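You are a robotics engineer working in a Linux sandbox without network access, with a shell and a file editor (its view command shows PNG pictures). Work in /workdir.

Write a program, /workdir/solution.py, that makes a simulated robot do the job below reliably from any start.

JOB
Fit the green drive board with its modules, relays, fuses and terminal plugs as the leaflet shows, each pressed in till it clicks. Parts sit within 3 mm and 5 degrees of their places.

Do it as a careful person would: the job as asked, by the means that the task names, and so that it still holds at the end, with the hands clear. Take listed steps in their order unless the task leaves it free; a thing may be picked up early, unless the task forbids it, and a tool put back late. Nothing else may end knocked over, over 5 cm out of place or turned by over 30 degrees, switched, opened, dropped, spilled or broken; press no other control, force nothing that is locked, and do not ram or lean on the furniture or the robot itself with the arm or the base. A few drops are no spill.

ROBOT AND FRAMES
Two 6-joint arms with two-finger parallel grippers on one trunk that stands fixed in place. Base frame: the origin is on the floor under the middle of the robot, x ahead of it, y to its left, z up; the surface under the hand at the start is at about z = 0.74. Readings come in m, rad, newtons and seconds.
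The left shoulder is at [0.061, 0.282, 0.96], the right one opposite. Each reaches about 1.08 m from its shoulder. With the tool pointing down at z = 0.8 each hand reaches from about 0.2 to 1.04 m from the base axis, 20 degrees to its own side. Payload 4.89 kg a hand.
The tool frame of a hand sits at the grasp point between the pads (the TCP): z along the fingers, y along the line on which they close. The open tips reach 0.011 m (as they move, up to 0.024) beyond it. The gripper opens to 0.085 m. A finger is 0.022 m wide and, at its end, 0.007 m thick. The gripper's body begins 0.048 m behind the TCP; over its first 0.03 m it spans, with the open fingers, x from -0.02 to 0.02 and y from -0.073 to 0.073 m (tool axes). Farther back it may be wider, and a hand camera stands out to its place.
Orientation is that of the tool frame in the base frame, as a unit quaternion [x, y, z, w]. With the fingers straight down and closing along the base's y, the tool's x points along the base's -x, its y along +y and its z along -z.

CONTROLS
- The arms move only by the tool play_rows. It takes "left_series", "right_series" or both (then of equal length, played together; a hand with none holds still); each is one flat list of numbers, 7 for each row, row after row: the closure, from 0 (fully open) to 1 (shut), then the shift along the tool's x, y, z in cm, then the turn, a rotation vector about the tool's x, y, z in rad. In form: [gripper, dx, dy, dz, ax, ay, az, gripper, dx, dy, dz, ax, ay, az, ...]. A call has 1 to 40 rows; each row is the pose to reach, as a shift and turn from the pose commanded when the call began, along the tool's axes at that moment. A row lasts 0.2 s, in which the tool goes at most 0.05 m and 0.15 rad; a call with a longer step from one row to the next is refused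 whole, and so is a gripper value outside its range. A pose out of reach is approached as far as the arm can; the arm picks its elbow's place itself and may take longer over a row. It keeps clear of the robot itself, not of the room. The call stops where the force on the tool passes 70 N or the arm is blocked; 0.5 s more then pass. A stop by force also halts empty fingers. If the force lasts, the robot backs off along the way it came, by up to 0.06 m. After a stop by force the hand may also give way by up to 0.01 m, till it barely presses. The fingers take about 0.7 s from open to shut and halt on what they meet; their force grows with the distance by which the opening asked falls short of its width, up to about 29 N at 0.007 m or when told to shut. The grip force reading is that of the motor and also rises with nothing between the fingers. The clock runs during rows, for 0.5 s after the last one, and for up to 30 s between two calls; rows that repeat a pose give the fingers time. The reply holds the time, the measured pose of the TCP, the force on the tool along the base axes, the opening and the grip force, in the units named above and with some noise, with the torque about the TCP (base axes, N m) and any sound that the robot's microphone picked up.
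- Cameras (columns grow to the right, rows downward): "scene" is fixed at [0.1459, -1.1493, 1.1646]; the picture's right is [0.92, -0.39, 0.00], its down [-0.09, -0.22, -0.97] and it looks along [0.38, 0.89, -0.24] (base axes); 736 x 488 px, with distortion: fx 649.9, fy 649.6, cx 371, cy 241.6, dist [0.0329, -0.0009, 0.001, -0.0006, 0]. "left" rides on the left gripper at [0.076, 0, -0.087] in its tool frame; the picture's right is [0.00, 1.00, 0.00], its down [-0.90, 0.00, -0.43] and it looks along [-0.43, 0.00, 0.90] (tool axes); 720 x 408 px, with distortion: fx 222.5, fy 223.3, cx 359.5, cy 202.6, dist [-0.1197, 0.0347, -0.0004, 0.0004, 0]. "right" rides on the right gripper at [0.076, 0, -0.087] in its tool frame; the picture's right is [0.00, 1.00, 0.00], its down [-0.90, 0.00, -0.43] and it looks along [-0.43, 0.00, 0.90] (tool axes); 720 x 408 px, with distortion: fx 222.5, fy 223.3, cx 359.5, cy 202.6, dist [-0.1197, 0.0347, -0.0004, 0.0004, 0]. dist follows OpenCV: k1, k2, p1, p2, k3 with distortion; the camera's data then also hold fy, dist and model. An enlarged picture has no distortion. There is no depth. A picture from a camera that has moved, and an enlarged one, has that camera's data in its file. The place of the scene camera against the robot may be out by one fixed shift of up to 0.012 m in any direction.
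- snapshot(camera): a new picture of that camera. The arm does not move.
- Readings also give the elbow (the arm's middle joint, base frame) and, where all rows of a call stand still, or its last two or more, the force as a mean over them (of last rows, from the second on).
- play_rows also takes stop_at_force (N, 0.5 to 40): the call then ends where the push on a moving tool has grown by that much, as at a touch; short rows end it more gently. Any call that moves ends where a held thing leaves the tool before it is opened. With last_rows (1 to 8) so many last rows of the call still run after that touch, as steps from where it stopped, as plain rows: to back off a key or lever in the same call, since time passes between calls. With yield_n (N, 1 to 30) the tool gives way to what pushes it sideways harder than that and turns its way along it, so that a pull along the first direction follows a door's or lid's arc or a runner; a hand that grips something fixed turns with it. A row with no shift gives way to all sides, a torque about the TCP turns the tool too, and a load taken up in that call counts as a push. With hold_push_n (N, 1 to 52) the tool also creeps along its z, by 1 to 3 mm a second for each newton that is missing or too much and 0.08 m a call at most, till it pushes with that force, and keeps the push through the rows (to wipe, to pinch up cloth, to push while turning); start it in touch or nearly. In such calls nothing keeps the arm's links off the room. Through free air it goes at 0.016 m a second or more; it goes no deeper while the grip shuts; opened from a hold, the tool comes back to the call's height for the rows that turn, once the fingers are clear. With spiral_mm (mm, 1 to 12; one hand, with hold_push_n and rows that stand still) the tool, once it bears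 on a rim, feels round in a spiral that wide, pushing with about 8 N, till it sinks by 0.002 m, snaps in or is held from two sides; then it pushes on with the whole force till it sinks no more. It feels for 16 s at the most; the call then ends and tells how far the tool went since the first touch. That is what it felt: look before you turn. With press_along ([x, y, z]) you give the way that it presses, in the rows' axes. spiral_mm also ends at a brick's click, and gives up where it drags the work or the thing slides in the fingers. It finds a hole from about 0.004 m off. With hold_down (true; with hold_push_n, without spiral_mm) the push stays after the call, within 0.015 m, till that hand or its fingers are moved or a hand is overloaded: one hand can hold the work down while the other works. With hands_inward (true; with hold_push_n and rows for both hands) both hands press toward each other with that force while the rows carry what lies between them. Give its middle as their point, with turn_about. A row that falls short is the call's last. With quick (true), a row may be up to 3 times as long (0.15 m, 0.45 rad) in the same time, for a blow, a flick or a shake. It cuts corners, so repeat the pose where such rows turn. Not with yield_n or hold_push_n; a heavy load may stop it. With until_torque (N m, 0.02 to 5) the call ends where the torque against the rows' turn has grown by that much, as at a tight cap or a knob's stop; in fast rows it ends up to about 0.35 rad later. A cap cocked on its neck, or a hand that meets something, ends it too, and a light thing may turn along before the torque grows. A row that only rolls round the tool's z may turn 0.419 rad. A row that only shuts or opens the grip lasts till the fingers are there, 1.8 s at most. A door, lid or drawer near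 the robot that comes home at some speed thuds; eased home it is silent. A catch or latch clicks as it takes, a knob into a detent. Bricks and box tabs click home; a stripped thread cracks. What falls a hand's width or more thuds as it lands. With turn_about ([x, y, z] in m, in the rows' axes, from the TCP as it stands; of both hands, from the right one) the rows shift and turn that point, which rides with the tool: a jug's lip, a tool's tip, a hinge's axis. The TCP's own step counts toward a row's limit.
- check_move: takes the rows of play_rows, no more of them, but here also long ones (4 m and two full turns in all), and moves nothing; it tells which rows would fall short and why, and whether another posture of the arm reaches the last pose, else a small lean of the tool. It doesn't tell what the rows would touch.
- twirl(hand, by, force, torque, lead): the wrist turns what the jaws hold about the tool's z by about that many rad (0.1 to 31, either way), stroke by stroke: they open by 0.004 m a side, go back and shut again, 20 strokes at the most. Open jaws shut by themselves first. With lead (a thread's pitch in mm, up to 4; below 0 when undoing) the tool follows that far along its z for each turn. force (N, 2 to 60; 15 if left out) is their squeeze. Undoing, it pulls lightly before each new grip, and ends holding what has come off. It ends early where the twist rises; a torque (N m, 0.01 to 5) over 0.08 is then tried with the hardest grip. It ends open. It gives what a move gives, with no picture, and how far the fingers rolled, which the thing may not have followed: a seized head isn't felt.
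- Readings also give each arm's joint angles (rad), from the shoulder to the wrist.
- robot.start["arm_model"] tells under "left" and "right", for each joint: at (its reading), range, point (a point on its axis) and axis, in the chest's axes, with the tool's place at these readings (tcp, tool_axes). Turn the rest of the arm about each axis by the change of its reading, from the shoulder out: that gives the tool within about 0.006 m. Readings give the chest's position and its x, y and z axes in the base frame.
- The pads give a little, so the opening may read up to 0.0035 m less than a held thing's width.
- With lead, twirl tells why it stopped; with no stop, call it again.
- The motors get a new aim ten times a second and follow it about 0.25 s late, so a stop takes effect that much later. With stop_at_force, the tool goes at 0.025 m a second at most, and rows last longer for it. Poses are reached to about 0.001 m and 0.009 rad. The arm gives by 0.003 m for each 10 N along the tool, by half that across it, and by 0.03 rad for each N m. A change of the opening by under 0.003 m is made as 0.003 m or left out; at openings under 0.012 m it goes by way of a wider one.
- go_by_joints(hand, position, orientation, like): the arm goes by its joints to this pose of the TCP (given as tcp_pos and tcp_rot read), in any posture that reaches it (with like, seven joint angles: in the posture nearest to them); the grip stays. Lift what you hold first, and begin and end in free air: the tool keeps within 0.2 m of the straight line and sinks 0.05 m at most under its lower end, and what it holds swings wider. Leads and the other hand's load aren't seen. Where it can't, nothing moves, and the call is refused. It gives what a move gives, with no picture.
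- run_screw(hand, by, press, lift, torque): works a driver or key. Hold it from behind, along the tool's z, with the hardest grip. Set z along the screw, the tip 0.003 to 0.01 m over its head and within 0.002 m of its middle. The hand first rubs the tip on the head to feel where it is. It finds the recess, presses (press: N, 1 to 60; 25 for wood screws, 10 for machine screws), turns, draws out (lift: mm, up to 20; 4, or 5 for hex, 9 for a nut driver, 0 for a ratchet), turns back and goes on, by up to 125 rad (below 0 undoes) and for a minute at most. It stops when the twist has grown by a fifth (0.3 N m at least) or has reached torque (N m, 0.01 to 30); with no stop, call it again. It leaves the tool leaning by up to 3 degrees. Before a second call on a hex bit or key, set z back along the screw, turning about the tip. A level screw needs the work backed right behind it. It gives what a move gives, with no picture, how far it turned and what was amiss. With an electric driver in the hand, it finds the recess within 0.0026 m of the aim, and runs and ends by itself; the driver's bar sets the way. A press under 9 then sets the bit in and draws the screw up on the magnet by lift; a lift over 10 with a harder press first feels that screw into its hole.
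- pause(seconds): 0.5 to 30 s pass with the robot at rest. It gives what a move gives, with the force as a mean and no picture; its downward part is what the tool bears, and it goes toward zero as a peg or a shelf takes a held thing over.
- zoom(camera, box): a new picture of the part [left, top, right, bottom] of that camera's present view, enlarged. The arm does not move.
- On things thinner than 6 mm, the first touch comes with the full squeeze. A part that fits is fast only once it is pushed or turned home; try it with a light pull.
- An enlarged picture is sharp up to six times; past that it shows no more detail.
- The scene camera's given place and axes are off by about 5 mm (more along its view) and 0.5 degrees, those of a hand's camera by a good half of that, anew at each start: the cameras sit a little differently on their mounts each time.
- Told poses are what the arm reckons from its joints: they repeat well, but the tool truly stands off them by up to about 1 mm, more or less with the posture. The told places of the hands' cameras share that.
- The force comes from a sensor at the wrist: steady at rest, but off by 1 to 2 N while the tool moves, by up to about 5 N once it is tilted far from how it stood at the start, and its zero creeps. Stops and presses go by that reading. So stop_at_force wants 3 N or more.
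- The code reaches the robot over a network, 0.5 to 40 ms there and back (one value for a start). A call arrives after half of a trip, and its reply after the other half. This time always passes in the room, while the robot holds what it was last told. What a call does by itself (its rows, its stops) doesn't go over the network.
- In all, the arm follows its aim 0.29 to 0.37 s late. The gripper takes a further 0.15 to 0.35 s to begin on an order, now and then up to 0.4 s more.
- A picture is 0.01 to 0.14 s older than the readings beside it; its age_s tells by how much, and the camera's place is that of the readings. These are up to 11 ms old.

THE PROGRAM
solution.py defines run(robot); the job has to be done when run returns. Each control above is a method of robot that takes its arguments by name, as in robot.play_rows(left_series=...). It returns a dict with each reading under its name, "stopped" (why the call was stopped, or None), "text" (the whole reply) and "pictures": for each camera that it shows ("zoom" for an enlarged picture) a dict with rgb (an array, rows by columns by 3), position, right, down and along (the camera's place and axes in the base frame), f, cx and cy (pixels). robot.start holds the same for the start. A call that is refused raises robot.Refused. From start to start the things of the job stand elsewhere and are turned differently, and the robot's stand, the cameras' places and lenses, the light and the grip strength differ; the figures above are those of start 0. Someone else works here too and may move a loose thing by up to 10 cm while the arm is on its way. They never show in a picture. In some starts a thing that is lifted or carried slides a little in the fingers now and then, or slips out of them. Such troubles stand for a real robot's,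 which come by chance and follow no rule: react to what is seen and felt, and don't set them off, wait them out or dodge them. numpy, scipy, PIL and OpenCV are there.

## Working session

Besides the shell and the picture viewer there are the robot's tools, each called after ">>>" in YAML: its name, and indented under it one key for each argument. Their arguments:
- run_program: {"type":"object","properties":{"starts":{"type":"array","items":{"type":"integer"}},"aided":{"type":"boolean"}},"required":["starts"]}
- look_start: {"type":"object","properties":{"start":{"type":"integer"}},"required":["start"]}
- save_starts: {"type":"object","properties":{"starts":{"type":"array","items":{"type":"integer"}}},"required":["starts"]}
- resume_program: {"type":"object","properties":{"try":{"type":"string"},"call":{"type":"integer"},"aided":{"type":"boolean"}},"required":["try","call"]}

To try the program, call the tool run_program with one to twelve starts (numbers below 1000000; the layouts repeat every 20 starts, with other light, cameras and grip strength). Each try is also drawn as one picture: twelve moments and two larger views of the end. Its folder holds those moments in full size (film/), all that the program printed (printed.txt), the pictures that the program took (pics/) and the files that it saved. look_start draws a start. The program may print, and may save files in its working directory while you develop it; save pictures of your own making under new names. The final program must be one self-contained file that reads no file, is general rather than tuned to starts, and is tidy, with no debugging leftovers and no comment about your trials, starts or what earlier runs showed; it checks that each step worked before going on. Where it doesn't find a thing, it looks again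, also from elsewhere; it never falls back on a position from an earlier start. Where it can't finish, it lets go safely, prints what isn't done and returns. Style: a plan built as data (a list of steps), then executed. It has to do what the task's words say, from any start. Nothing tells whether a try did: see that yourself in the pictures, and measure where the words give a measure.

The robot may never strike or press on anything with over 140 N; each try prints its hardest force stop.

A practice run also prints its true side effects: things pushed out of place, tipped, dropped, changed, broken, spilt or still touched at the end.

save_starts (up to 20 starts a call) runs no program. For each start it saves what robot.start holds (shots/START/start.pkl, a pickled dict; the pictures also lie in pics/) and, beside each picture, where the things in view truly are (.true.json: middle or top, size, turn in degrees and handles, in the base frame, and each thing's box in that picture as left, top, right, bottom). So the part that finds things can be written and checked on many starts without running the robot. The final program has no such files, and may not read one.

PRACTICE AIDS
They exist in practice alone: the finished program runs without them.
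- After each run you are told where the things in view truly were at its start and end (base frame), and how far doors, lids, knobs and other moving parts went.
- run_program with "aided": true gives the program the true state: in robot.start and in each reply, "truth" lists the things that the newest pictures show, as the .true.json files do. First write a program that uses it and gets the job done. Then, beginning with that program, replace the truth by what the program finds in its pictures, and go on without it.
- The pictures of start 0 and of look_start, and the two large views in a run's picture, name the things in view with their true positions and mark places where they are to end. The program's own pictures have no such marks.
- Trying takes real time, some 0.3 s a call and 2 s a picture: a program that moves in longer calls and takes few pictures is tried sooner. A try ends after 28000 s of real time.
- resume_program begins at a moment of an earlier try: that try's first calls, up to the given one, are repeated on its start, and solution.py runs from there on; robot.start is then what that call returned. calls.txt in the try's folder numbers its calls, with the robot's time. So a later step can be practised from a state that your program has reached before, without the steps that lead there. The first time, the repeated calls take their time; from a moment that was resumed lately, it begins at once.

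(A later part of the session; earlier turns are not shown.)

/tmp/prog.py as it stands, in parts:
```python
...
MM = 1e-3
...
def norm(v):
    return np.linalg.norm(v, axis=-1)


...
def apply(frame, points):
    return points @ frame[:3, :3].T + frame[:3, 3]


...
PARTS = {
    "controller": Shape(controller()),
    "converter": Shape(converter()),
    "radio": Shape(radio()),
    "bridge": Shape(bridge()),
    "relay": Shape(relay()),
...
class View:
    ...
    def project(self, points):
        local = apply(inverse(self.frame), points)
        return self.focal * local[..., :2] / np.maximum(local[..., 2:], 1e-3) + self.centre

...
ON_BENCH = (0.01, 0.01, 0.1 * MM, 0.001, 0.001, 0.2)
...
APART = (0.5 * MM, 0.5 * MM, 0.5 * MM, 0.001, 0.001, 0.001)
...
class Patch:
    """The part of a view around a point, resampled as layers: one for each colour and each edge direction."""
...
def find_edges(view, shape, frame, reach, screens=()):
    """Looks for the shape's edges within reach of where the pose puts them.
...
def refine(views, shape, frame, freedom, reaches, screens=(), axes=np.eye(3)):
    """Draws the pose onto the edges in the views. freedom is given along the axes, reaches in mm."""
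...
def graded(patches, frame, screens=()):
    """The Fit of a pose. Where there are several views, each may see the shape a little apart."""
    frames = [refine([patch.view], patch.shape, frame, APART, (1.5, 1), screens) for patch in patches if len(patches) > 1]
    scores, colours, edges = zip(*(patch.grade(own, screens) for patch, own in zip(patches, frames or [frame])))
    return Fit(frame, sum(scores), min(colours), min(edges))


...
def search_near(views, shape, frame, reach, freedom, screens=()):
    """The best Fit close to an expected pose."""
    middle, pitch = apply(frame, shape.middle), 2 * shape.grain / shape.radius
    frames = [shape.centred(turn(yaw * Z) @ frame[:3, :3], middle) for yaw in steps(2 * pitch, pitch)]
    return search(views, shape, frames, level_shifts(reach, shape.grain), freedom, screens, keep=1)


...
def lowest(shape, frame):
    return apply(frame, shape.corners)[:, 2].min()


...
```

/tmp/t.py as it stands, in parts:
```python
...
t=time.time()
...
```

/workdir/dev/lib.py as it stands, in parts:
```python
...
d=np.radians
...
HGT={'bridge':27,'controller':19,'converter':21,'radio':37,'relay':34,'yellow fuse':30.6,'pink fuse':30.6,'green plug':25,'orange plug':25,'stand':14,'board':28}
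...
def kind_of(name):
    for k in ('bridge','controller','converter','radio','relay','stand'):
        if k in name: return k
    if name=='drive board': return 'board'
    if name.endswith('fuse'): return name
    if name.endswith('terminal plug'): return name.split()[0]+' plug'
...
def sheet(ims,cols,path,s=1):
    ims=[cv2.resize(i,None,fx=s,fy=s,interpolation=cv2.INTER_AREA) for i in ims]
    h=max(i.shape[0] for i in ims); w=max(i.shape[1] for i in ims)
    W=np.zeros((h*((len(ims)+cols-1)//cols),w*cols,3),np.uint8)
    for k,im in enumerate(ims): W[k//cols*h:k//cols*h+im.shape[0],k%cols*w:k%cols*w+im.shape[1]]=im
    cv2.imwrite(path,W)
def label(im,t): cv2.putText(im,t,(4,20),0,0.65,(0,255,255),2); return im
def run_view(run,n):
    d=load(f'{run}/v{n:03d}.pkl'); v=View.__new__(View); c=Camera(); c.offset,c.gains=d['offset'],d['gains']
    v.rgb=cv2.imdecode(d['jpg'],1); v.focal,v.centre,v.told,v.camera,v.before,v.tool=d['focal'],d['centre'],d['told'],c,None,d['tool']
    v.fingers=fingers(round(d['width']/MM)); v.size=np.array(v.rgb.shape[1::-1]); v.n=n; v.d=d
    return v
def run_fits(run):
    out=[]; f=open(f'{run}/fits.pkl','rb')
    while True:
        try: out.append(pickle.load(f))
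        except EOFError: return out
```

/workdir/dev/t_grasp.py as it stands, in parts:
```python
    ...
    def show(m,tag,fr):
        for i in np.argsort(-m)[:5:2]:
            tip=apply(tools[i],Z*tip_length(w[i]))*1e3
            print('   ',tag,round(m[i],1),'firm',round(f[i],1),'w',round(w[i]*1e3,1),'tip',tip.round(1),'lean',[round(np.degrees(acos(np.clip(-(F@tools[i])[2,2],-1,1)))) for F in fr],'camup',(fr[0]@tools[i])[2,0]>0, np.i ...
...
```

```bash
cd /workdir; cat dev/t_pairs.py; echo ------; cat dev/lib.py; echo -----; cat dev/debug.py; echo ----; cat dev/build.py
```

```text
from lib import *
for run in sorted(glob.glob('/workdir/runs/'+sys.argv[1])):
    F=run_fits(run); done=set(); rows=[]
    for ns,k,T,w in F:
        if w=='inspect' and len(ns)==2 and tuple(ns) not in done:
            done.add(tuple(ns)); vs=[run_view(run,n) for n in ns]; sh=PARTS[k]
            fs=[search_near([v],sh,T,0.004,ON_BENCH) for v in vs]
            if min(f.edges for f in fs)<0.45: continue
            a,b=[apply(f.frame,sh.middle) for f in fs]; s=vs[1].eye-b; s[2]=0; s=unit(s); dd=(b-a)*1e3
            ts=[np.array(t['centre']) for t in vs[0].d['truth'] if kind_of(t['name'])==k]; c=[apply(f.frame,Z*HGT[k]*5e-4) for f in fs]
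            t=min(ts,key=lambda t:norm(t-c[0])) if ts else c[0]*np.nan
            rows.append((vs[0].d['side'],dd@s,dd@np.cross(Z,s),*((c[0]-t)[:2]*1e3),*((c[1]-t)[:2]*1e3)))
            if norm(dd)>1.3: print(run[-6:],ns,k,vs[0].d['side'],(a*1e3).round(),'2nd-1st toward eye %.1f side %.1f'%rows[-1][1:3],np.round(rows[-1][3:],1),'e',[round(float(f.edges),2) for f in fs])
    for side in ('left','right'):
        r=np.array([x[1:] for x in rows if x[0]==side]); print('   ',side,len(r),'mean',np.nanmean(r,0).round(2),'sd',np.nanstd(r,0).round(2))
------
import sys,glob,pickle,time,os
src=''.join(open(f).read() for f in sorted(glob.glob('/workdir/src/p[0-9]*.py')))
open('/tmp/prog.py','w').write(src) if not os.path.exists('/tmp/prog.py') or open('/tmp/prog.py').read()!=src else None
sys.path.insert(0,'/tmp')
from prog import *
import prog
cv2.setNumThreads(1)
np.set_printoptions(precision=4,suppress=True,linewidth=170)
def load(f): return pickle.load(open(f,'rb'))
d=np.radians
REST={'relay':turn(-pi/2*Y),'yellow fuse':turn(d(88)*X),'pink fuse':turn(d(88)*X),'green plug':turn(d(90)*X),'orange plug':turn(d(90)*X),'radio':turn(d(107)*Y)@turn(pi*Z)}
HGT={'bridge':27,'controller':19,'converter':21,'radio':37,'relay':34,'yellow fuse':30.6,'pink fuse':30.6,'green plug':25,'orange plug':25,'stand':14,'board':28}
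BOARD=Shape(bare_board(),BOARD_GRAIN)
SH=dict(PARTS,stand=STAND,board=BOARD)
def kind_of(name):
    for k in ('bridge','controller','converter','radio','relay','stand'):
        if k in name: return k
    if name=='drive board': return 'board'
    if name.endswith('fuse'): return name
    if name.endswith('terminal plug'): return name.split()[0]+' plug'
def true_pose(t):
    k=kind_of(t['name']); R=turn(d(t['yaw'])*Z)@(REST.get(k,np.eye(3)) if t['tilt']>30 else np.eye(3))
    p=np.array(t['centre'])-R@[0,0,HGT[k]*5e-4]; p[2]+=0.74-(SH[k].corners@R.T+p)[:,2].min()
    return k,pose(R,p)
def err(sh,A,B):
    a=min(angle_between(A,B),angle_between(A@pose(turn(pi*Z)),B) if sh.symmetric else 9)
    return (apply(A,sh.middle)-apply(B,sh.middle))*1e3,np.degrees(a)
def draw(view,shape,T,im=None,col=(0,255,255),screens=()):
    im=view.rgb[:,:,::-1].copy() if im is None else im
    P=apply(T,shape.outline(apply(inverse(T),view.eye))[0]); P=P[view.shows(P,screens)]
    for u in view.project(P): cv2.circle(im,tuple(np.round(u*16).astype(int)),12,col,-1,cv2.LINE_AA,4)
    return im
def old_view(pic,cam): return View(pic,cam,pose(pic['tcp'][1],pic['tcp'][0]),pic['width'])
def old_cams(dn):
    DL=load('/workdir/dev/deltas.pkl'); out={}
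    for side in ('left','right'):
        c=Camera(); x=DL[dn,side]; c.offset=pose(turn(x[3:]),x[:3]); c.gains=white_balance([load(f)['rgb'] for f in sorted(glob.glob(f'{dn}/survey_{side}_*.pkl'))]); out[side]=c
    return out
def sheet(ims,cols,path,s=1):
    ims=[cv2.resize(i,None,fx=s,fy=s,interpolation=cv2.INTER_AREA) for i in ims]
    h=max(i.shape[0] for i in ims); w=max(i.shape[1] for i in ims)
    W=np.zeros((h*((len(ims)+cols-1)//cols),w*cols,3),np.uint8)
    for k,im in enumerate(ims): W[k//cols*h:k//cols*h+im.shape[0],k%cols*w:k%cols*w+im.shape[1]]=im
    cv2.imwrite(path,W)
def label(im,t): cv2.putText(im,t,(4,20),0,0.65,(0,255,255),2); return im
def run_view(run,n):
    d=load(f'{run}/v{n:03d}.pkl'); v=View.__new__(View); c=Camera(); c.offset,c.gains=d['offset'],d['gains']
    v.rgb=cv2.imdecode(d['jpg'],1); v.focal,v.centre,v.told,v.camera,v.before,v.tool=d['focal'],d['centre'],d['told'],c,None,d['tool']
    v.fingers=fingers(round(d['width']/MM)); v.size=np.array(v.rgb.shape[1::-1]); v.n=n; v.d=d
    return v
def run_fits(run):
    out=[]; f=open(f'{run}/fits.pkl','rb')
    while True:
        try: out.append(pickle.load(f))
        except EOFError: return out
-----


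# ================================================================ DEV ONLY
import pickle as _pk, time as _time, sys as _sys, traceback as _tb, os as _os
cv2.setNumThreads(1)
np.set_printoptions(precision=3, suppress=True, linewidth=200)
_log = open("log.txt", "w", buffering=1)
_S = dict(n=0, calls=0, t=0.0, truth=None)
def _say(*a):
    print(f"[c{_S['calls']} v{_S['n']} t{_S['t']:.0f} cpu{_time.process_time():.0f}]", *a, file=_log)
def _fmt(T):
    return "None" if T is None else f"p={np.round(T[:3,3]*1e3,1)} up={np.round(T[2,:3],2)} yaw={np.degrees(atan2(T[1,0],T[0,0])):.0f}"
def _ff(f): return f"s{f.score*1e6:.0f} c{f.colour:.2f} e{f.edges:.2f} {_fmt(f.frame)}"
class _Robot:
    def __init__(s, r): s.r, s.Refused, s.start = r, r.Refused, r.start
    def __getattr__(s, name):
        def call(**kw):
            try: o = getattr(s.r, name)(**kw)
            except s.Refused as e:
                _S['calls'] += 1; _say("REFUSED", name, e); raise
            _S['calls'] += 1; _S['t'] = o.get('time', _S['t']); _S['truth'] = o.get('truth')
            if name == 'play_rows':
                side = 'left' if 'left_series' in kw else 'right'
                ex = [l for l in o['text'].split('\n') if not l.startswith(('left_', 'right_', 'time', 'chest', 'truth')) and 'joints allow' not in l and 'as much as was asked' not in l and 'stops so far' not in l]
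                if ex or 'stop_at_force' in kw or 'hold_push_n' in kw:
                    _say("   rows", side, len(kw[side+'_series'])//7, {k: v for k, v in kw.items() if 'series' not in k}, np.array(o[side+'_tcp_pos'])*1e3, o[side+'_force'], o[side+'_gripper_width'], 'STOP' if o['stopped'] else '', ' '.join(ex)[:300])
            return o
        return call
_photo = Arm.photo
def _photo2(self, target, size):
    v = _photo(self, target, size); _S['n'] += 1; v.n = _S['n']
    _pk.dump(dict(jpg=cv2.imencode('.png', v.rgb)[1], focal=v.focal, centre=v.centre, told=v.told, tool=v.tool, width=self.width, side=self.side,
                  offset=self.camera.offset, gains=self.camera.gains, truth=_S['truth'], target=target, who=_sys._getframe(1).f_code.co_name + '<' + _sys._getframe(2).f_code.co_name), open(f"v{v.n:03d}.pkl", "wb"))
    return v
Arm.photo = _photo2
_names = {id(s): k for k, s in dict(PARTS, stand=STAND).items()}
def _wrap_search(name):
    f = globals()[name]
    def g(views, shape, *a, **k):
        r = f(views, shape, *a, **k); who = _sys._getframe(1).f_code.co_name
        if not who.startswith('search'):
            _say("  ", who, name, [v.n for v in views], _names.get(id(shape), 'board'), _ff(r))
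            _pk.dump(([v.n for v in views], _names.get(id(shape), 'board'), r.frame, who), open("fits.pkl", "ab"))
        return r
    globals()[name] = g
for _n in ("search_near", "search_bench", "search_anyhow", "search"): _wrap_search(_n)
_sh = search_hold
def search_hold(view, shape, frame, downs):
    r = _sh(view, shape, frame, downs); _say("   hold", view.n, _ff(r))
    _pk.dump(([view.n], _names.get(id(shape)), frame, 'nominal'), open("fits.pkl", "ab"))
    _pk.dump(([view.n], _names.get(id(shape)), r.frame, 'measure_hold'), open("fits.pkl", "ab"))
    return r
_graded = graded
def graded(patches, frame, screens=()):
    r = _graded(patches, frame, screens); who = _sys._getframe(1).f_code.co_name
    if who in ('glance', 'calibrate'):
        _say("  ", who, 'graded', [p.view.n for p in patches], _ff(r))
        _pk.dump(([p.view.n for p in patches], _names.get(id(patches[0].shape), 'board'), r.frame, who), open("fits.pkl", "ab"))
    return r
def _wrap(cls, name, show):
    f = getattr(cls, name)
    def g(self, *a, **k):
        try: r = f(self, *a, **k)
        except (Trouble, Stuck) as e:
            _say(name, "RAISED", type(e).__name__, e); raise
        m = show(self, r, *a, **k)
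        if m is not None: _say(name, m)
        return r
    setattr(cls, name, g)
def _mv(m):
    if m is None: return "None"
    return f"{m.arm.side} -> {m.fixture.name} {_fmt(m.place)} | w{m.grasp.width*1e3:.1f} gap{m.gap*1e3:.1f} tip{np.round(apply(m.grasp.tool, Z*tip_length(m.grasp.width))*1e3,1)} z{np.round(m.grasp.tool[:3,2],2)}"
def _dg(a, b):
    D = inverse(b.tool) @ a.tool; m = (apply(inverse(b.tool), Z*0.015) - apply(inverse(a.tool), Z*0.015)) * 1e3
    return f"moved {m.round(2)} rot {np.degrees(rotation_vector(D[:3,:3])).round(1)}"
_wrap(Planner, 'first_move', lambda s, r, fr, progress_only=False, **k: None if progress_only else _mv(r))
_wrap(Planner, 'move_from_hand', lambda s, r, *a, **k: _mv(r))
_wrap(Job, 'find', lambda s, r, k: f"{k} {_fmt(r)}")
_wrap(Job, 'calibrate', lambda s, r, arm: f"{arm.side} {arm.camera.offset[:3,3]*1e3} {rotation_vector(arm.camera.offset[:3,:3])*1e3}")
_wrap(Job, 'measure_hold', lambda s, r, arm, shape, grasp, *a, **k: _dg(grasp, r if isinstance(r, Grasp) else r[0]))
_wrap(Job, 'press', lambda s, r, step, move, goal, *a, **k: f"{step.name} {r} ========= goal {goal[:3,3]*1e3}")
_wrap(Job, 'set_down', lambda s, r, step, move, goal: f"{r} {move.fixture.name} goal {goal[:3,3]*1e3}")
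for _n in ('inspect', 'pick', 'bring', 'lower', 'let_go', 'track', 'view_board'): _wrap(Job, _n, lambda *a, **k: None)
_run = run
def run(robot):
    try: _run(_Robot(robot))
    except Exception: _say(_tb.format_exc()); raise
    finally: print(f"calls {_S['calls']} views {_S['n']} sim {_S['t']:.0f} cpu {_time.process_time():.0f}")
----
import glob,sys
src=''.join(open(f).read() for f in sorted(glob.glob('/workdir/src/p[0-9]*.py')))
for extra in sys.argv[1:]: src+=open('/workdir/dev/'+extra+'.py').read()
open('/workdir/solution.py','w').write(src); compile(src,'solution.py','exec'); print(len(src.split('\n')),'lines')
```

```bash
cd /workdir/dev; cat > t_two.py <<'EOF'
from lib import *
for run in sorted(glob.glob('/workdir/runs/'+sys.argv[1])):
    F=run_fits(run); done=set()
    for ns,k,T,w in F:
        if w=='inspect' and len(ns)==2 and tuple(ns) not in done:
            done.add(tuple(ns)); vs=[run_view(run,n) for n in ns]; sh=PARTS[k]
            f=search_near(vs,sh,T,0.004,ON_BENCH)
            ts=[np.array(t['centre']) for t in vs[0].d['truth'] if kind_of(t['name'])==k]; c=apply(f.frame,Z*HGT[k]*5e-4)
            dist=min([norm(t-c) for t in ts] or [9])
            if f.edges<0.62 or dist>0.004: print(run[-6:],ns,k,'e%.2f c%.2f'%(f.edges,f.colour),'off truth %.1f'%(dist*1e3))
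EOF
python3 t_two.py '016_*'
```

```text
start0 [17, 18] controller e0.50 c0.55 off truth 1.4
start0 [44, 45] radio e0.56 c0.55 off truth 0.3
start0 [60, 61] bridge e0.61 c0.67 off truth 1.3
start0 [74, 75] relay e0.61 c0.83 off truth 0.6
start0 [84, 85] relay e0.57 c0.83 off truth 0.5
start0 [96, 97] relay e0.51 c0.80 off truth 0.6
start0 [103, 104] pink fuse e0.49 c0.89 off truth 0.8
start0 [108, 109] pink fuse e0.60 c0.92 off truth 1.0
start0 [113, 114] pink fuse e0.48 c0.85 off truth 1.6
start0 [125, 126] yellow fuse e0.36 c0.82 off truth 4.0
start0 [132, 133] yellow fuse e0.58 c0.91 off truth 0.3
start0 [143, 144] yellow fuse e0.54 c0.90 off truth 1.3
start0 [153, 154] yellow fuse e0.19 c0.59 off truth 14.2
start0 [177, 178] orange plug e0.56 c0.88 off truth 0.6
start0 [182, 183] orange plug e0.58 c0.89 off truth 0.8
start0 [194, 195] green plug e0.56 c0.92 off truth 0.6
start0 [206, 207] green plug e0.54 c0.91 off truth 0.7
start1 [17, 18] controller e0.18 c0.54 off truth 563.2
start1 [33, 34] radio e0.53 c0.63 off truth 0.5
start1 [50, 51] bridge e0.54 c0.42 off truth 0.6
start1 [57, 58] bridge e0.59 c0.51 off truth 1.7
start1 [64, 65] relay e0.48 c0.86 off truth 1.7
start1 [69, 70] relay e0.48 c0.86 off truth 0.7
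start1 [74, 75] relay e0.58 c0.85 off truth 1.0
start1 [81, 82] relay e0.51 c0.72 off truth 0.9
start1 [83, 84] relay e0.28 c0.29 off truth 87.0
start1 [85, 86] relay e0.16 c0.04 off truth 87.6
start1 [87, 88] relay e0.45 c0.66 off truth 0.8
start1 [99, 100] pink fuse e0.55 c0.90 off truth 1.5
start1 [120, 121] pink fuse e0.42 c0.91 off truth 1.0
start1 [129, 130] yellow fuse e0.54 c0.93 off truth 1.1
start1 [138, 139] yellow fuse e0.52 c0.91 off truth 0.9
start1 [147, 148] orange plug e0.41 c0.82 off truth 0.7
start1 [159, 160] green plug e0.41 c0.94 off truth 0.7
start1 [161, 162] green plug e0.59 c0.93 off truth 0.7
start1 [166, 167] green plug e0.55 c0.67 off truth 0.8
start1 [173, 174] green plug e0.47 c0.88 off truth 1.2
start2 [58, 59] bridge e0.55 c0.51 off truth 1.2
start2 [65, 66] relay e0.46 c0.81 off truth 0.4
start2 [70, 71] relay e0.44 c0.80 off truth 0.8
start2 [77, 78] relay e0.32 c0.71 off truth 0.5
start2 [99, 100] pink fuse e0.44 c0.87 off truth 0.7
start2 [111, 112] yellow fuse e0.28 c0.91 off truth 0.5
start2 [115, 116] yellow fuse e0.16 c-0.35 off truth 648.6
start2 [125, 126] yellow fuse e0.21 c0.24 off truth 16.0
start2 [132, 133] orange plug e0.53 c0.81 off truth 0.7
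start2 [144, 145] green plug e0.30 c0.86 off truth 1.1
start2 [146, 147] green plug e0.56 c0.89 off truth 0.7
start2 [151, 152] green plug e0.52 c0.85 off truth 1.3
start2 [163, 164] green plug e0.08 c0.31 off truth 128.1
start2 [165, 166] green plug e0.26 c0.66 off truth 30.4
start2 [168, 169] green plug e0.26 c0.55 off truth 33.9
start2 [170, 171] green plug e0.16 c0.60 off truth 33.6
start2 [181, 182] green plug e0.31 c0.87 off truth 1.1
start3 [55, 56] bridge e0.48 c0.57 off truth 0.8
start3 [58, 59] bridge e0.09 c0.45 off truth 278.0
start3 [68, 69] bridge e0.47 c0.55 off truth 0.7
start3 [75, 76] relay e0.56 c0.72 off truth 0.9
start3 [80, 81] relay e0.40 c0.86 off truth 0.3
start3 [87, 88] relay e0.52 c0.90 off truth 1.7
start3 [94, 95] relay e0.07 c0.20 off truth 521.9
start3 [96, 97] relay e0.22 c0.30 off truth 89.3
start3 [98, 99] relay e0.20 c0.30 off truth 150.0
start3 [100, 101] relay e0.08 c-0.21 off truth 331.4
start3 [102, 103] relay e0.07 c0.14 off truth 347.4
start3 [112, 113] relay e0.55 c0.89 off truth 1.2
start3 [119, 120] pink fuse e0.51 c0.88 off truth 0.3
start3 [124, 125] pink fuse e0.60 c0.91 off truth 0.8
start3 [129, 130] pink fuse e0.38 c0.83 off truth 3.2
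start3 [141, 142] pink fuse e0.57 c0.89 off truth 0.8
start3 [148, 149] yellow fuse e0.57 c0.90 off truth 0.7
start3 [153, 154] yellow fuse e0.50 c0.92 off truth 0.9
start3 [160, 161] orange plug e0.37 c0.82 off truth 0.8
start3 [165, 166] orange plug e0.58 c0.68 off truth 0.7
start3 [172, 173] green plug e0.58 c0.87 off truth 0.8
start3 [184, 185] green plug e0.46 c0.83 off truth 1.1
start3 [189, 190] green plug e0.60 c0.72 off truth 0.6
```

```bash
cd /workdir/dev; cat > t_two2.py <<'EOF'
from lib import *
ims=[]
for a in sys.argv[1:]:
    r,n=a.split(':'); run='/workdir/runs/'+r; n=int(n)
    for ns,k,T,w in run_fits(run):
        if w=='inspect' and len(ns)==2 and ns[0]==n:
            vs=[run_view(run,n) for n in ns]; sh=PARTS[k]
            f=search_near(vs,sh,T,0.004,ON_BENCH)
            for v in vs:
                own=refine([v],sh,f.frame,APART,(1.5,1))
                g=graded([Patch(v,sh,apply(own,sh.middle),0.005)],own)
                s=search_near([v],sh,f.frame,0.004,ON_BENCH)
                u=v.project(apply(own,sh.middle)); z=v.focal/norm(v.eye-own[:3,3])*sh.radius*1.5
                M=np.array([[150/z,0,150-u[0]*150/z],[0,150/z,150-u[1]*150/z]])
                im=cv2.warpAffine(v.rgb[:,:,::-1],M,(300,300),flags=cv2.INTER_CUBIC); im2=im.copy()
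                P,N,miss,st,cr=find_edges(v,sh,own,sh.grain)
                for p,m,s_,c in zip(v.project(P),miss,st,cr):
                    q=M@[*p,1]; sup=s_*np.exp(-(m/(0.4*sh.grain))**2)
                    cv2.circle(im2,(int(q[0]),int(q[1])),2 if c>0.7 else 1,(0,int(255*sup),int(255*(1-sup))),-1)
                ims+=[label(im,f'{r[-1]}:{v.n} {g.edges:.2f} {s.edges:.2f}'),im2]
            break
sheet(ims,4,'/workdir/pics/show.png')
EOF
python3 t_two2.py 016_start2:144 016_start2:111 016_start2:77 016_start3:160 016_start0:125
```

```text
(no output)
```

View /workdir/pics/show.png

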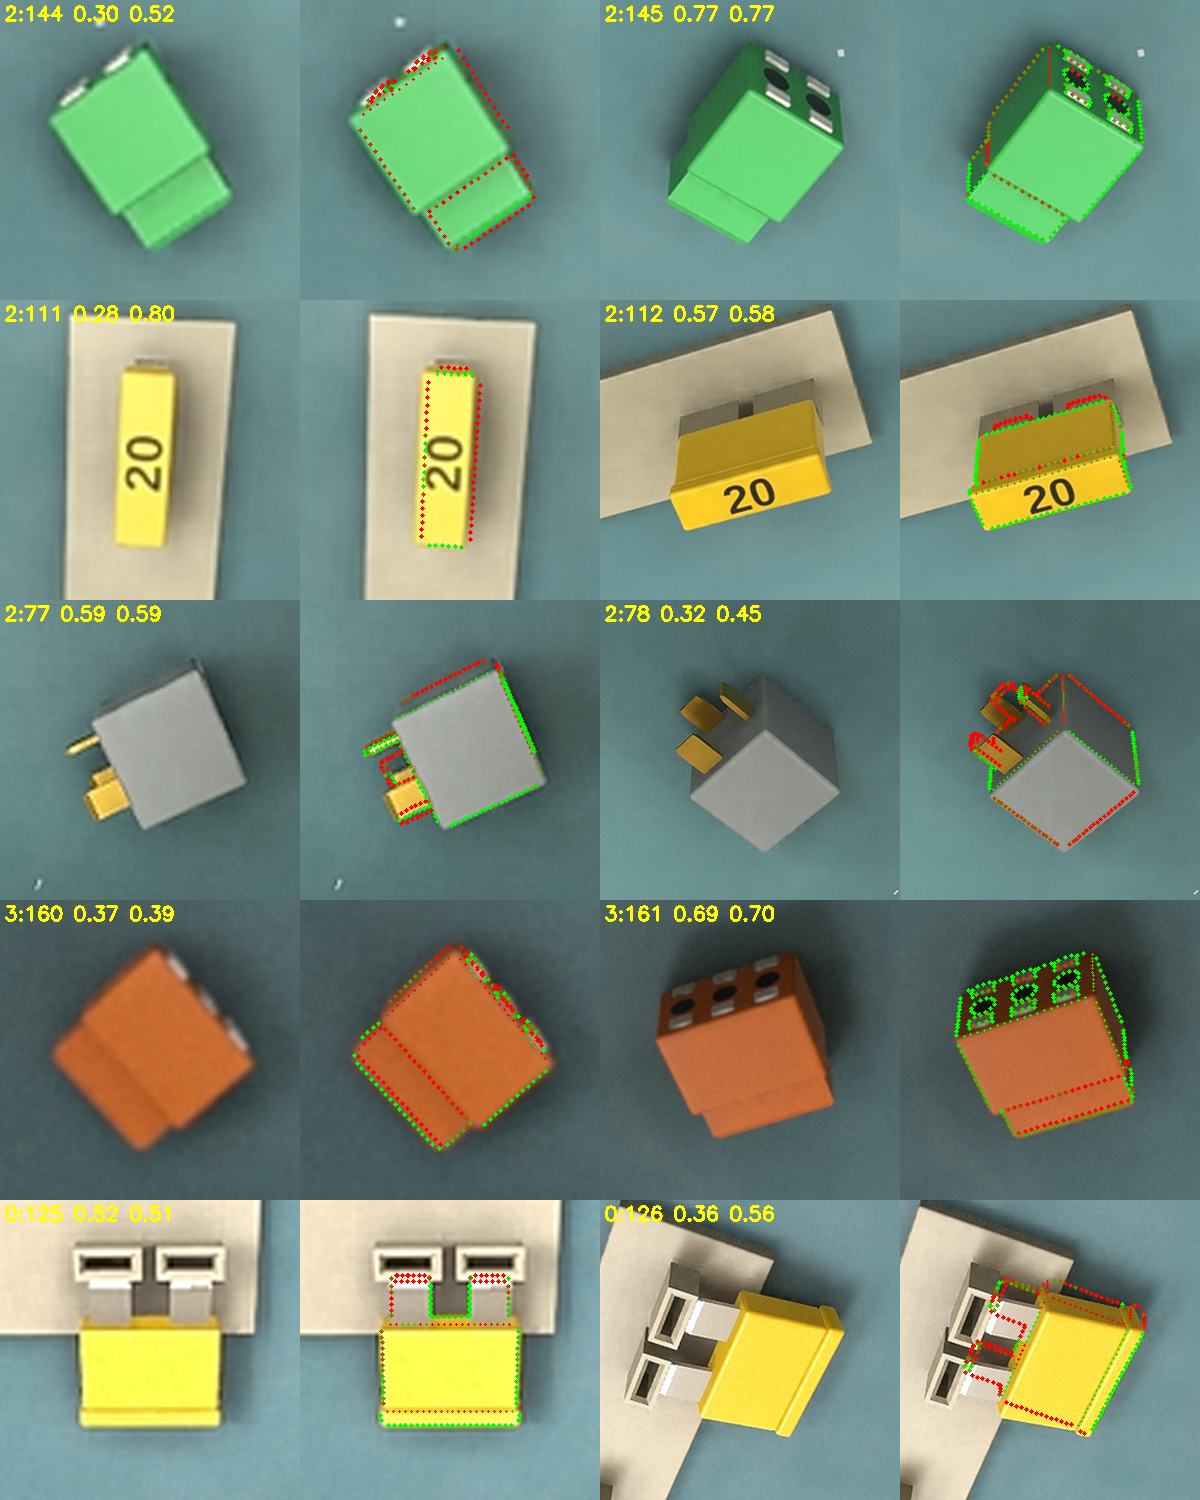

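```bash
cd /workdir; cat src/p7_arm.py; cd dev; python3 t_pairs.py '016_start[23]'
```

```text
# ---------------------------------------------------------------- moving and looking

TRAVEL_HEIGHT = 0.068  # all that travels stays this far over the bench: above the tallest fitted part
GAPS = (12 * MM, 7 * MM, 4.5 * MM)  # how much wider than a part the fingers open, as there is room
GUARD_FORCE = 5


def carried(width, load):
    """Points of the hand and its load, in the tool's frame."""
    points = gripper_points(round(width / MM))
    return points if load is None else np.vstack([points, load])


class Arm:
    def __init__(self, robot, side):
        self.robot, self.side, self.sign = robot, side, 1 if side == "left" else -1
        self.closure, self.camera, self.lens = 0.0, Camera(), robot.start["pictures"][side]
        self.bias = np.zeros(3)  # added to the tool's readings, so that they agree with its camera's
        self.read(robot.start)
        self.agree_with(self.lens, 1.0)
        self.mount = inverse(self.tool) @ camera_frame(self.lens)
        self.park = pose(DOWN, (0.4, 0.6 * self.sign, 1.08))

    def read(self, reply):
        rotation = Rotation.from_quat(reply[self.side + "_tcp_rot"]).as_matrix()
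        self.tool = pose(rotation, reply[self.side + "_tcp_pos"] + self.bias)
        self.width = reply[self.side + "_gripper_width"]

    def agree_with(self, picture, share):
        change = share * (picture["position"] - apply(self.tool, CAMERA_PLACE))
        self.bias, self.tool = self.bias + change, shifted(self.tool, change)

    @property
    def holding(self):
        return self.closure == 1 and self.width > 3 * MM

    def play(self, poses, closure=None, **options):
        keeps_hold = self.holding and closure is None
        self.closure = self.closure if closure is None else closure
        rows = []
        for tool in poses:
            row = inverse(self.tool) @ tool
            rows += [self.closure, *row[:3, 3] * 100, *rotation_vector(row[:3, :3])]
        try:
            reply = self.robot.play_rows(**{self.side + "_series": [float(x) for x in rows]}, **options)
        except self.robot.Refused as refusal:
            raise Trouble(f"a move was refused ({refusal})") from None
        self.read(reply)
        if keeps_hold and not self.holding:
            raise Trouble("the part slipped out of the fingers")
        return reply

    def open(self, width=OPENING):
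        self.play([self.tool], max(0.0, 1 - width / OPENING))

    def shut(self):
        self.play([self.tool], 1.0)

    def follow(self, poses, **options):
        """Goes through the poses in free air."""
        for k in range(0, len(poses), 22):
            stretch = poses[k:k + 22]
            reply = self.play(stretch + stretch[-1:] * 2, **options)
            if reply["stopped"] or norm(self.tool[:3, 3] - stretch[-1][:3, 3]) > 0.012 \
                    or angle_between(self.tool, stretch[-1]) > 0.03:
                raise Trouble(f"the {self.side} arm did not get there ({reply['stopped'] or 'it fell short'})")

    def line(self, goal, pitch):
        way, twist = goal[:3, 3] - self.tool[:3, 3], rotation_vector(goal[:3, :3] @ self.tool[:3, :3].T)
        count = min(int(max(norm(way) / pitch, norm(twist) / 0.1)) + 1, 39)
        return [pose(turn(twist * k / count) @ self.tool[:3, :3], self.tool[:3, 3] + way * k / count)
                for k in range(1, count + 1)]

    def feel(self, goal, pitch, force):
        """Goes straight down to the pose, till it pushes with this force; gives the reply."""
        depths = np.linspace(self.tool[2, 3] - goal[2, 3], 0, int(min(abs(self.tool[2, 3] - goal[2, 3]) / pitch, 36)) + 2)
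        reply = self.play([shifted(goal, Z * depth) for depth in (*depths[1:], 0)], stop_at_force=force)
        if not reply["stopped"] and self.tool[2, 3] > goal[2, 3] + 2 * MM and reply[self.side + "_force"][2] > 3:
            self.play([self.tool @ inverse(goal) @ self.tool])  # takes back the aim, which lies beyond what bears the tool
        return reply

    def line_up(self, goal):
        """Comes to stand straight over the pose."""
        self.follow(self.line(shifted(goal, Z * (self.tool[2, 3] - goal[2, 3])), 0.01))

    def rise(self, by):
        """Goes straight up as far as it can reach, by this much at most."""
        ups = [shifted(self.tool, Z * by * share) for share in (1, 0.7, 0.4)]
        self.follow(self.line(next((up for up in ups if joints(self.sign, up) is not None), ups[-1]), 0.012))

    def headroom(self, tool, width, heights, load=None):
        """How far hand, wrist and load (points in the tool's frame) stay over the heights; -inf out of reach."""
        q = joints(self.sign, tool)
        if q is None:
            return -np.inf
        points = np.vstack([apply(tool, carried(width, load)), wrist_points(self.sign, tool, q)])
        return (points[:, 2] - TABLE - heights[cells(points)]).min()

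    def fits(self, tool, width, heights, clearance=CLEARANCE):
        return self.headroom(tool, width, heights) > clearance

    def intrusion(self, tool, heights, load):
        """By how much the pose is too low to travel through."""
        return max(0.0, 6 * MM - self.headroom(tool, self.width, heights, load),
                   self.aloft(tool, self.width, load)[2, 3] - tool[2, 3] - 4 * MM)

    def aloft(self, tool, width, load=None):
        """The pose, raised if need be till hand and load are at travelling height."""
        lowest = apply(tool, carried(width, load))[:, 2].min()
        return shifted(tool, Z * max(0.0, TABLE + TRAVEL_HEIGHT - lowest))

    def travel(self, goal, heights, load=None):
        """Goes up as far as needed, across, and down to a pose in free air; feels its way if none is surely free."""
        hub = pose(DOWN, (0.55, 0.22 * self.sign, TABLE))
        back = [shifted(tool, (-0.1, 0, 0)) for tool in (self.tool, goal)]
        ways = []
        for vias, extra in product(([], [hub], back), (0, 0.012, 0.025, 0.05, 0.1, 0.16, 0.24)):
            stops = [self.aloft(tool, self.width, load) for tool in (self.tool, *vias, goal)]
            level = min(stop[2, 3] for stop in stops) + extra
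            stops = [self.tool] + [shifted(stop, Z * max(0.0, level - stop[2, 3])) for stop in stops] + [goal]
            legs = [path(self.sign, a, b) for a, b in zip(stops, stops[1:])]
            if None not in legs:
                poses = [tool for leg in legs for tool in leg + leg[-1:] * (len(leg) > 1)]
                ways.append((sum(self.intrusion(tool, heights, load) for leg in legs[1:-1] for tool in leg), poses))
                if ways[-1][0] == 0:
                    return self.follow(poses)
        intrusion, poses = min(ways, key=lambda way: way[0], default=(np.inf, []))
        if intrusion == np.inf:
            raise Trouble(f"the {self.side} arm has no way there")
        return self.follow(poses, stop_at_force=GUARD_FORCE + 3)

    def viewpoint(self, target, heights, distance, slant, azimuth, sight=radians(10)):
        """A free pose from which the camera sees the target, sight off the tool's axis; as near as can be to
        the wanted slant from the vertical and azimuth. None if there is none."""
        options = product(steps(pi, pi / 9)[1:], (0, 0.2, 0.4, 0.6), (0, 0.04))
        for turned, more, farther in sorted(options, key=lambda o: abs(o[0]) + 6 * o[1] + 20 * o[2]):
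            axes = turn((azimuth + turned) * Z) @ turn((sight - slant - more) * Y) @ DOWN
            tool = pose(axes, target - axes @ ((distance + farther) * np.array([-sin(sight), 0, cos(sight)]) + self.mount[:3, 3]))
            if self.fits(tool, self.width, heights, 15 * MM) and self.aloft(tool, self.width)[2, 3] == tool[2, 3]:
                return tool
        return None

    @property
    def azimuth(self):
        """The direction in which the camera looks."""
        return atan2(-self.tool[1, 0], -self.tool[0, 0])

    def photo(self, target, size):
        """An enlarged picture around the target that is this high there."""
        lens, local = self.lens, apply(inverse(self.tool @ self.mount @ self.camera.offset), target)
        matrix = np.array([[lens["f"], 0, lens["cx"]], [0, lens.get("fy", lens["f"]), lens["cy"]], [0, 0, 1]])
        middle = cv2.projectPoints(local[None], np.zeros(3), np.zeros(3), matrix, np.array(lens.get("dist", [])))[0].ravel()
        whole = np.array(lens["rgb"].shape[1::-1])
        half = whole * np.clip(lens["f"] * size / local[2] / whole[1], 1 / 6, 0.8) / 2
        middle = np.clip(middle, half, whole - half)
        reply = self.robot.zoom(camera=self.side, box=[int(round(x)) for x in (*(middle - half), *(middle + half))])
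        self.agree_with(reply["pictures"]["zoom"], 0.12)
        return View(reply["pictures"]["zoom"], self.camera, self.tool, self.width)


start2 [99, 100] pink fuse right [ 709. -135.  760.] 2nd-1st toward eye -2.2 side -0.8 [-0.4 -1.2  2.  -1.1] e [0.7, 0.52]
start2 [144, 145] green plug right [ 523. -161.  748.] 2nd-1st toward eye -1.4 side -0.1 [-0.3 -0.3  0.1  1. ] e [0.52, 0.77]
start2 [181, 182] green plug right [ 524. -162.  748.] 2nd-1st toward eye -1.4 side -0.2 [-0.2 -0.4  0.1  0.9] e [0.51, 0.78]
    left 13 mean [-0.37 -0.17  0.17  0.32  0.47  0.43] sd [0.23 0.2  0.35 0.4  0.48 0.44]
    right 11 mean [-0.98 -0.37 -0.53 -0.36  0.19  0.18] sd [0.52 0.19 0.3  0.4  0.67 0.65]
start3 [119, 120] pink fuse right [ 756. -139.  744.] 2nd-1st toward eye -1.5 side -0.1 [0.3 0.1 0.7 1.5] e [0.6, 0.82]
start3 [129, 130] pink fuse right [ 729. -335.  744.] 2nd-1st toward eye -2.8 side 2.0 [ 1.  -0.6  0.1 -3.9] e [0.51, 0.51]
start3 [134, 135] pink fuse right [ 619. -305.  744.] 2nd-1st toward eye -0.4 side 1.5 [ 0.4 -0.5 -0.7 -1.6] e [0.65, 0.48]
start3 [153, 154] yellow fuse right [ 711. -394.  760.] 2nd-1st toward eye -1.5 side 0.0 [ 0.6 -0.2  2.   0.2] e [0.76, 0.46]
    left 6 mean [-0.69 -0.09 -0.2  -0.96  0.15 -1.5 ] sd [0.26 0.1  0.23 0.29 0.17 0.48]
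    right 18 mean [-0.86  0.23  0.19 -0.11  0.59 -0.27] sd [0.61 0.61 0.43 0.43 0.59 1.18]
```

```bash
cd /workdir/dev; cat > t_two.py <<'EOF'
from lib import *
rows=[]
for run in sorted(glob.glob('/workdir/runs/'+sys.argv[1])):
    F=run_fits(run); done=set()
    for ns,k,T,w in F:
        if w=='inspect' and len(ns)==2 and tuple(ns) not in done:
            done.add(tuple(ns)); vs=[run_view(run,n) for n in ns]; sh=PARTS[k]
            out=[]
            for fz,ft in ((0.1,0.001),(1,0.001),(2,0.001),(2,0.02)):
                f=search_near(vs,sh,T,0.004,(0.01,0.01,fz*MM,ft,ft,0.2))
                ts=[np.array(t['centre']) for t in vs[0].d['truth'] if kind_of(t['name'])==k]; c=apply(f.frame,Z*HGT[k]*5e-4)
                out+=[f.edges,min([norm((t-c)[:2]) for t in ts] or [9])*1e3,(lowest(sh,f.frame)-lowest(sh,T))*1e3]
            rows.append(out)
            if out[0]<0.45: print(run[-6:],ns,k,'c%.2f'%f.colour,np.round(out,2))
r=np.array(rows); g=r[:,1]<3
print(r[g].mean(0).round(2)); print(np.percentile(r[g],5,axis=0).round(2)); print(r[~g].max(0).round(2))
EOF
python3 t_two.py '016_*'
```

```text
start0 [125, 126] yellow fuse c0.85 [0.36 0.59 0.01 0.41 0.61 0.67 0.43 0.72 1.53 0.43 0.72 1.53]
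start0 [153, 154] yellow fuse c0.71 [0.19 2.76 0.   0.19 2.71 0.72 0.25 2.2  3.66 0.25 2.18 3.68]
start1 [17, 18] controller c0.55 [  0.18 563.25   0.     0.18 563.3   -0.1    0.18 563.37  -0.25   0.19 563.39  -0.46]
start1 [83, 84] relay c0.29 [ 0.28 83.91 -0.    0.28 83.82 -0.27  0.28 83.7  -0.64  0.28 83.72 -0.69]
start1 [85, 86] relay c0.07 [ 0.16 84.52 -0.    0.17 84.41 -0.38  0.19 83.96 -1.31  0.19 83.93 -1.37]
start1 [120, 121] pink fuse c0.90 [0.42 0.96 0.01 0.49 1.27 1.23 0.49 1.36 1.54 0.49 1.35 1.48]
start1 [147, 148] orange plug c0.81 [0.41 0.54 0.   0.4  0.51 0.08 0.4  0.49 0.12 0.41 0.53 0.03]
start1 [159, 160] green plug c0.93 [0.41 0.42 0.01 0.45 0.34 0.81 0.45 0.38 1.17 0.45 0.37 1.11]
start2 [70, 71] relay c0.79 [0.44 0.8  0.   0.52 1.03 0.75 0.51 1.07 0.91 0.51 1.06 0.85]
start2 [77, 78] relay c0.73 [0.32 0.48 0.01 0.44 0.59 1.23 0.45 0.67 1.81 0.46 0.73 1.33]
start2 [99, 100] pink fuse c0.88 [0.44 0.72 0.01 0.51 0.51 1.4  0.51 0.55 1.72 0.51 0.54 1.7 ]
start2 [111, 112] yellow fuse c0.90 [ 0.28  0.46 -0.    0.58  0.51  1.26  0.57  0.81  1.82  0.58  0.79  1.77]
start2 [115, 116] yellow fuse c-0.35 [  0.16 648.59  -0.     0.14 648.59  -0.06   0.14 648.56  -0.12   0.14 648.42   0.04]
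start2 [125, 126] yellow fuse c0.27 [0.21 0.91 0.   0.21 0.75 0.51 0.22 0.69 1.78 0.22 0.69 1.75]
start2 [144, 145] green plug c0.86 [0.3  0.98 0.   0.47 0.29 1.48 0.47 0.33 1.66 0.48 0.33 1.63]
start2 [163, 164] green plug c0.32 [  0.08 126.14   0.     0.09 125.6    0.69   0.12 125.38   1.26   0.13 125.36   1.26]
start2 [165, 166] green plug c0.65 [ 0.26 20.6   0.    0.28 20.32  0.3   0.29 19.95  0.7   0.29 19.88  0.74]
start2 [168, 169] green plug c0.55 [ 0.26 25.49 -0.    0.26 25.53 -0.14  0.26 25.59 -0.29  0.26 25.59 -0.3 ]
start2 [170, 171] green plug c0.60 [ 0.16 25.07  0.    0.16 25.08  0.14  0.16 25.1   0.3   0.16 25.05  0.34]
start2 [181, 182] green plug c0.87 [0.31 0.94 0.   0.44 0.15 1.49 0.46 0.29 1.77 0.45 0.28 1.72]
start3 [58, 59] bridge c0.44 [  0.09 278.    -0.     0.09 278.17  -0.4    0.09 278.3   -0.67   0.09 278.42  -0.61]
start3 [80, 81] relay c0.84 [0.4  0.31 0.01 0.55 0.58 1.12 0.55 0.62 1.53 0.55 0.53 1.43]
start3 [94, 95] relay c0.21 [  0.07 521.84   0.     0.18 521.83   0.52   0.18 521.89   1.27   0.18 521.88   1.21]
start3 [96, 97] relay c0.30 [ 0.22 87.27  0.    0.23 87.29  0.03  0.22 87.3   0.    0.23 87.26 -0.02]
start3 [98, 99] relay c0.30 [  0.2  148.2    0.     0.17 148.26   0.21   0.19 148.54   0.66   0.2  148.73   0.87]
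start3 [100, 101] relay c-0.20 [  0.08 331.38  -0.     0.08 331.34  -0.02   0.08 331.47   0.1    0.08 331.44   0.06]
start3 [102, 103] relay c0.14 [  0.07 347.37   0.     0.06 347.44   0.04   0.06 347.33   0.18   0.06 347.37   0.2 ]
start3 [129, 130] pink fuse c0.87 [0.38 1.36 0.   0.41 1.18 0.63 0.46 0.87 1.87 0.46 0.87 1.86]
start3 [160, 161] orange plug c0.82 [0.37 0.57 0.02 0.41 0.2  1.07 0.41 0.15 1.23 0.42 0.11 1.16]
[0.58 0.74 0.02 0.62 0.7  0.82 0.62 0.7  1.03 0.63 0.7  0.96]
[0.34 0.18 0.   0.42 0.2  0.09 0.45 0.18 0.16 0.45 0.17 0.07]
[  0.28 648.59   0.     0.28 648.59   0.69   0.29 648.56   1.27   0.29 648.42   1.26]
```

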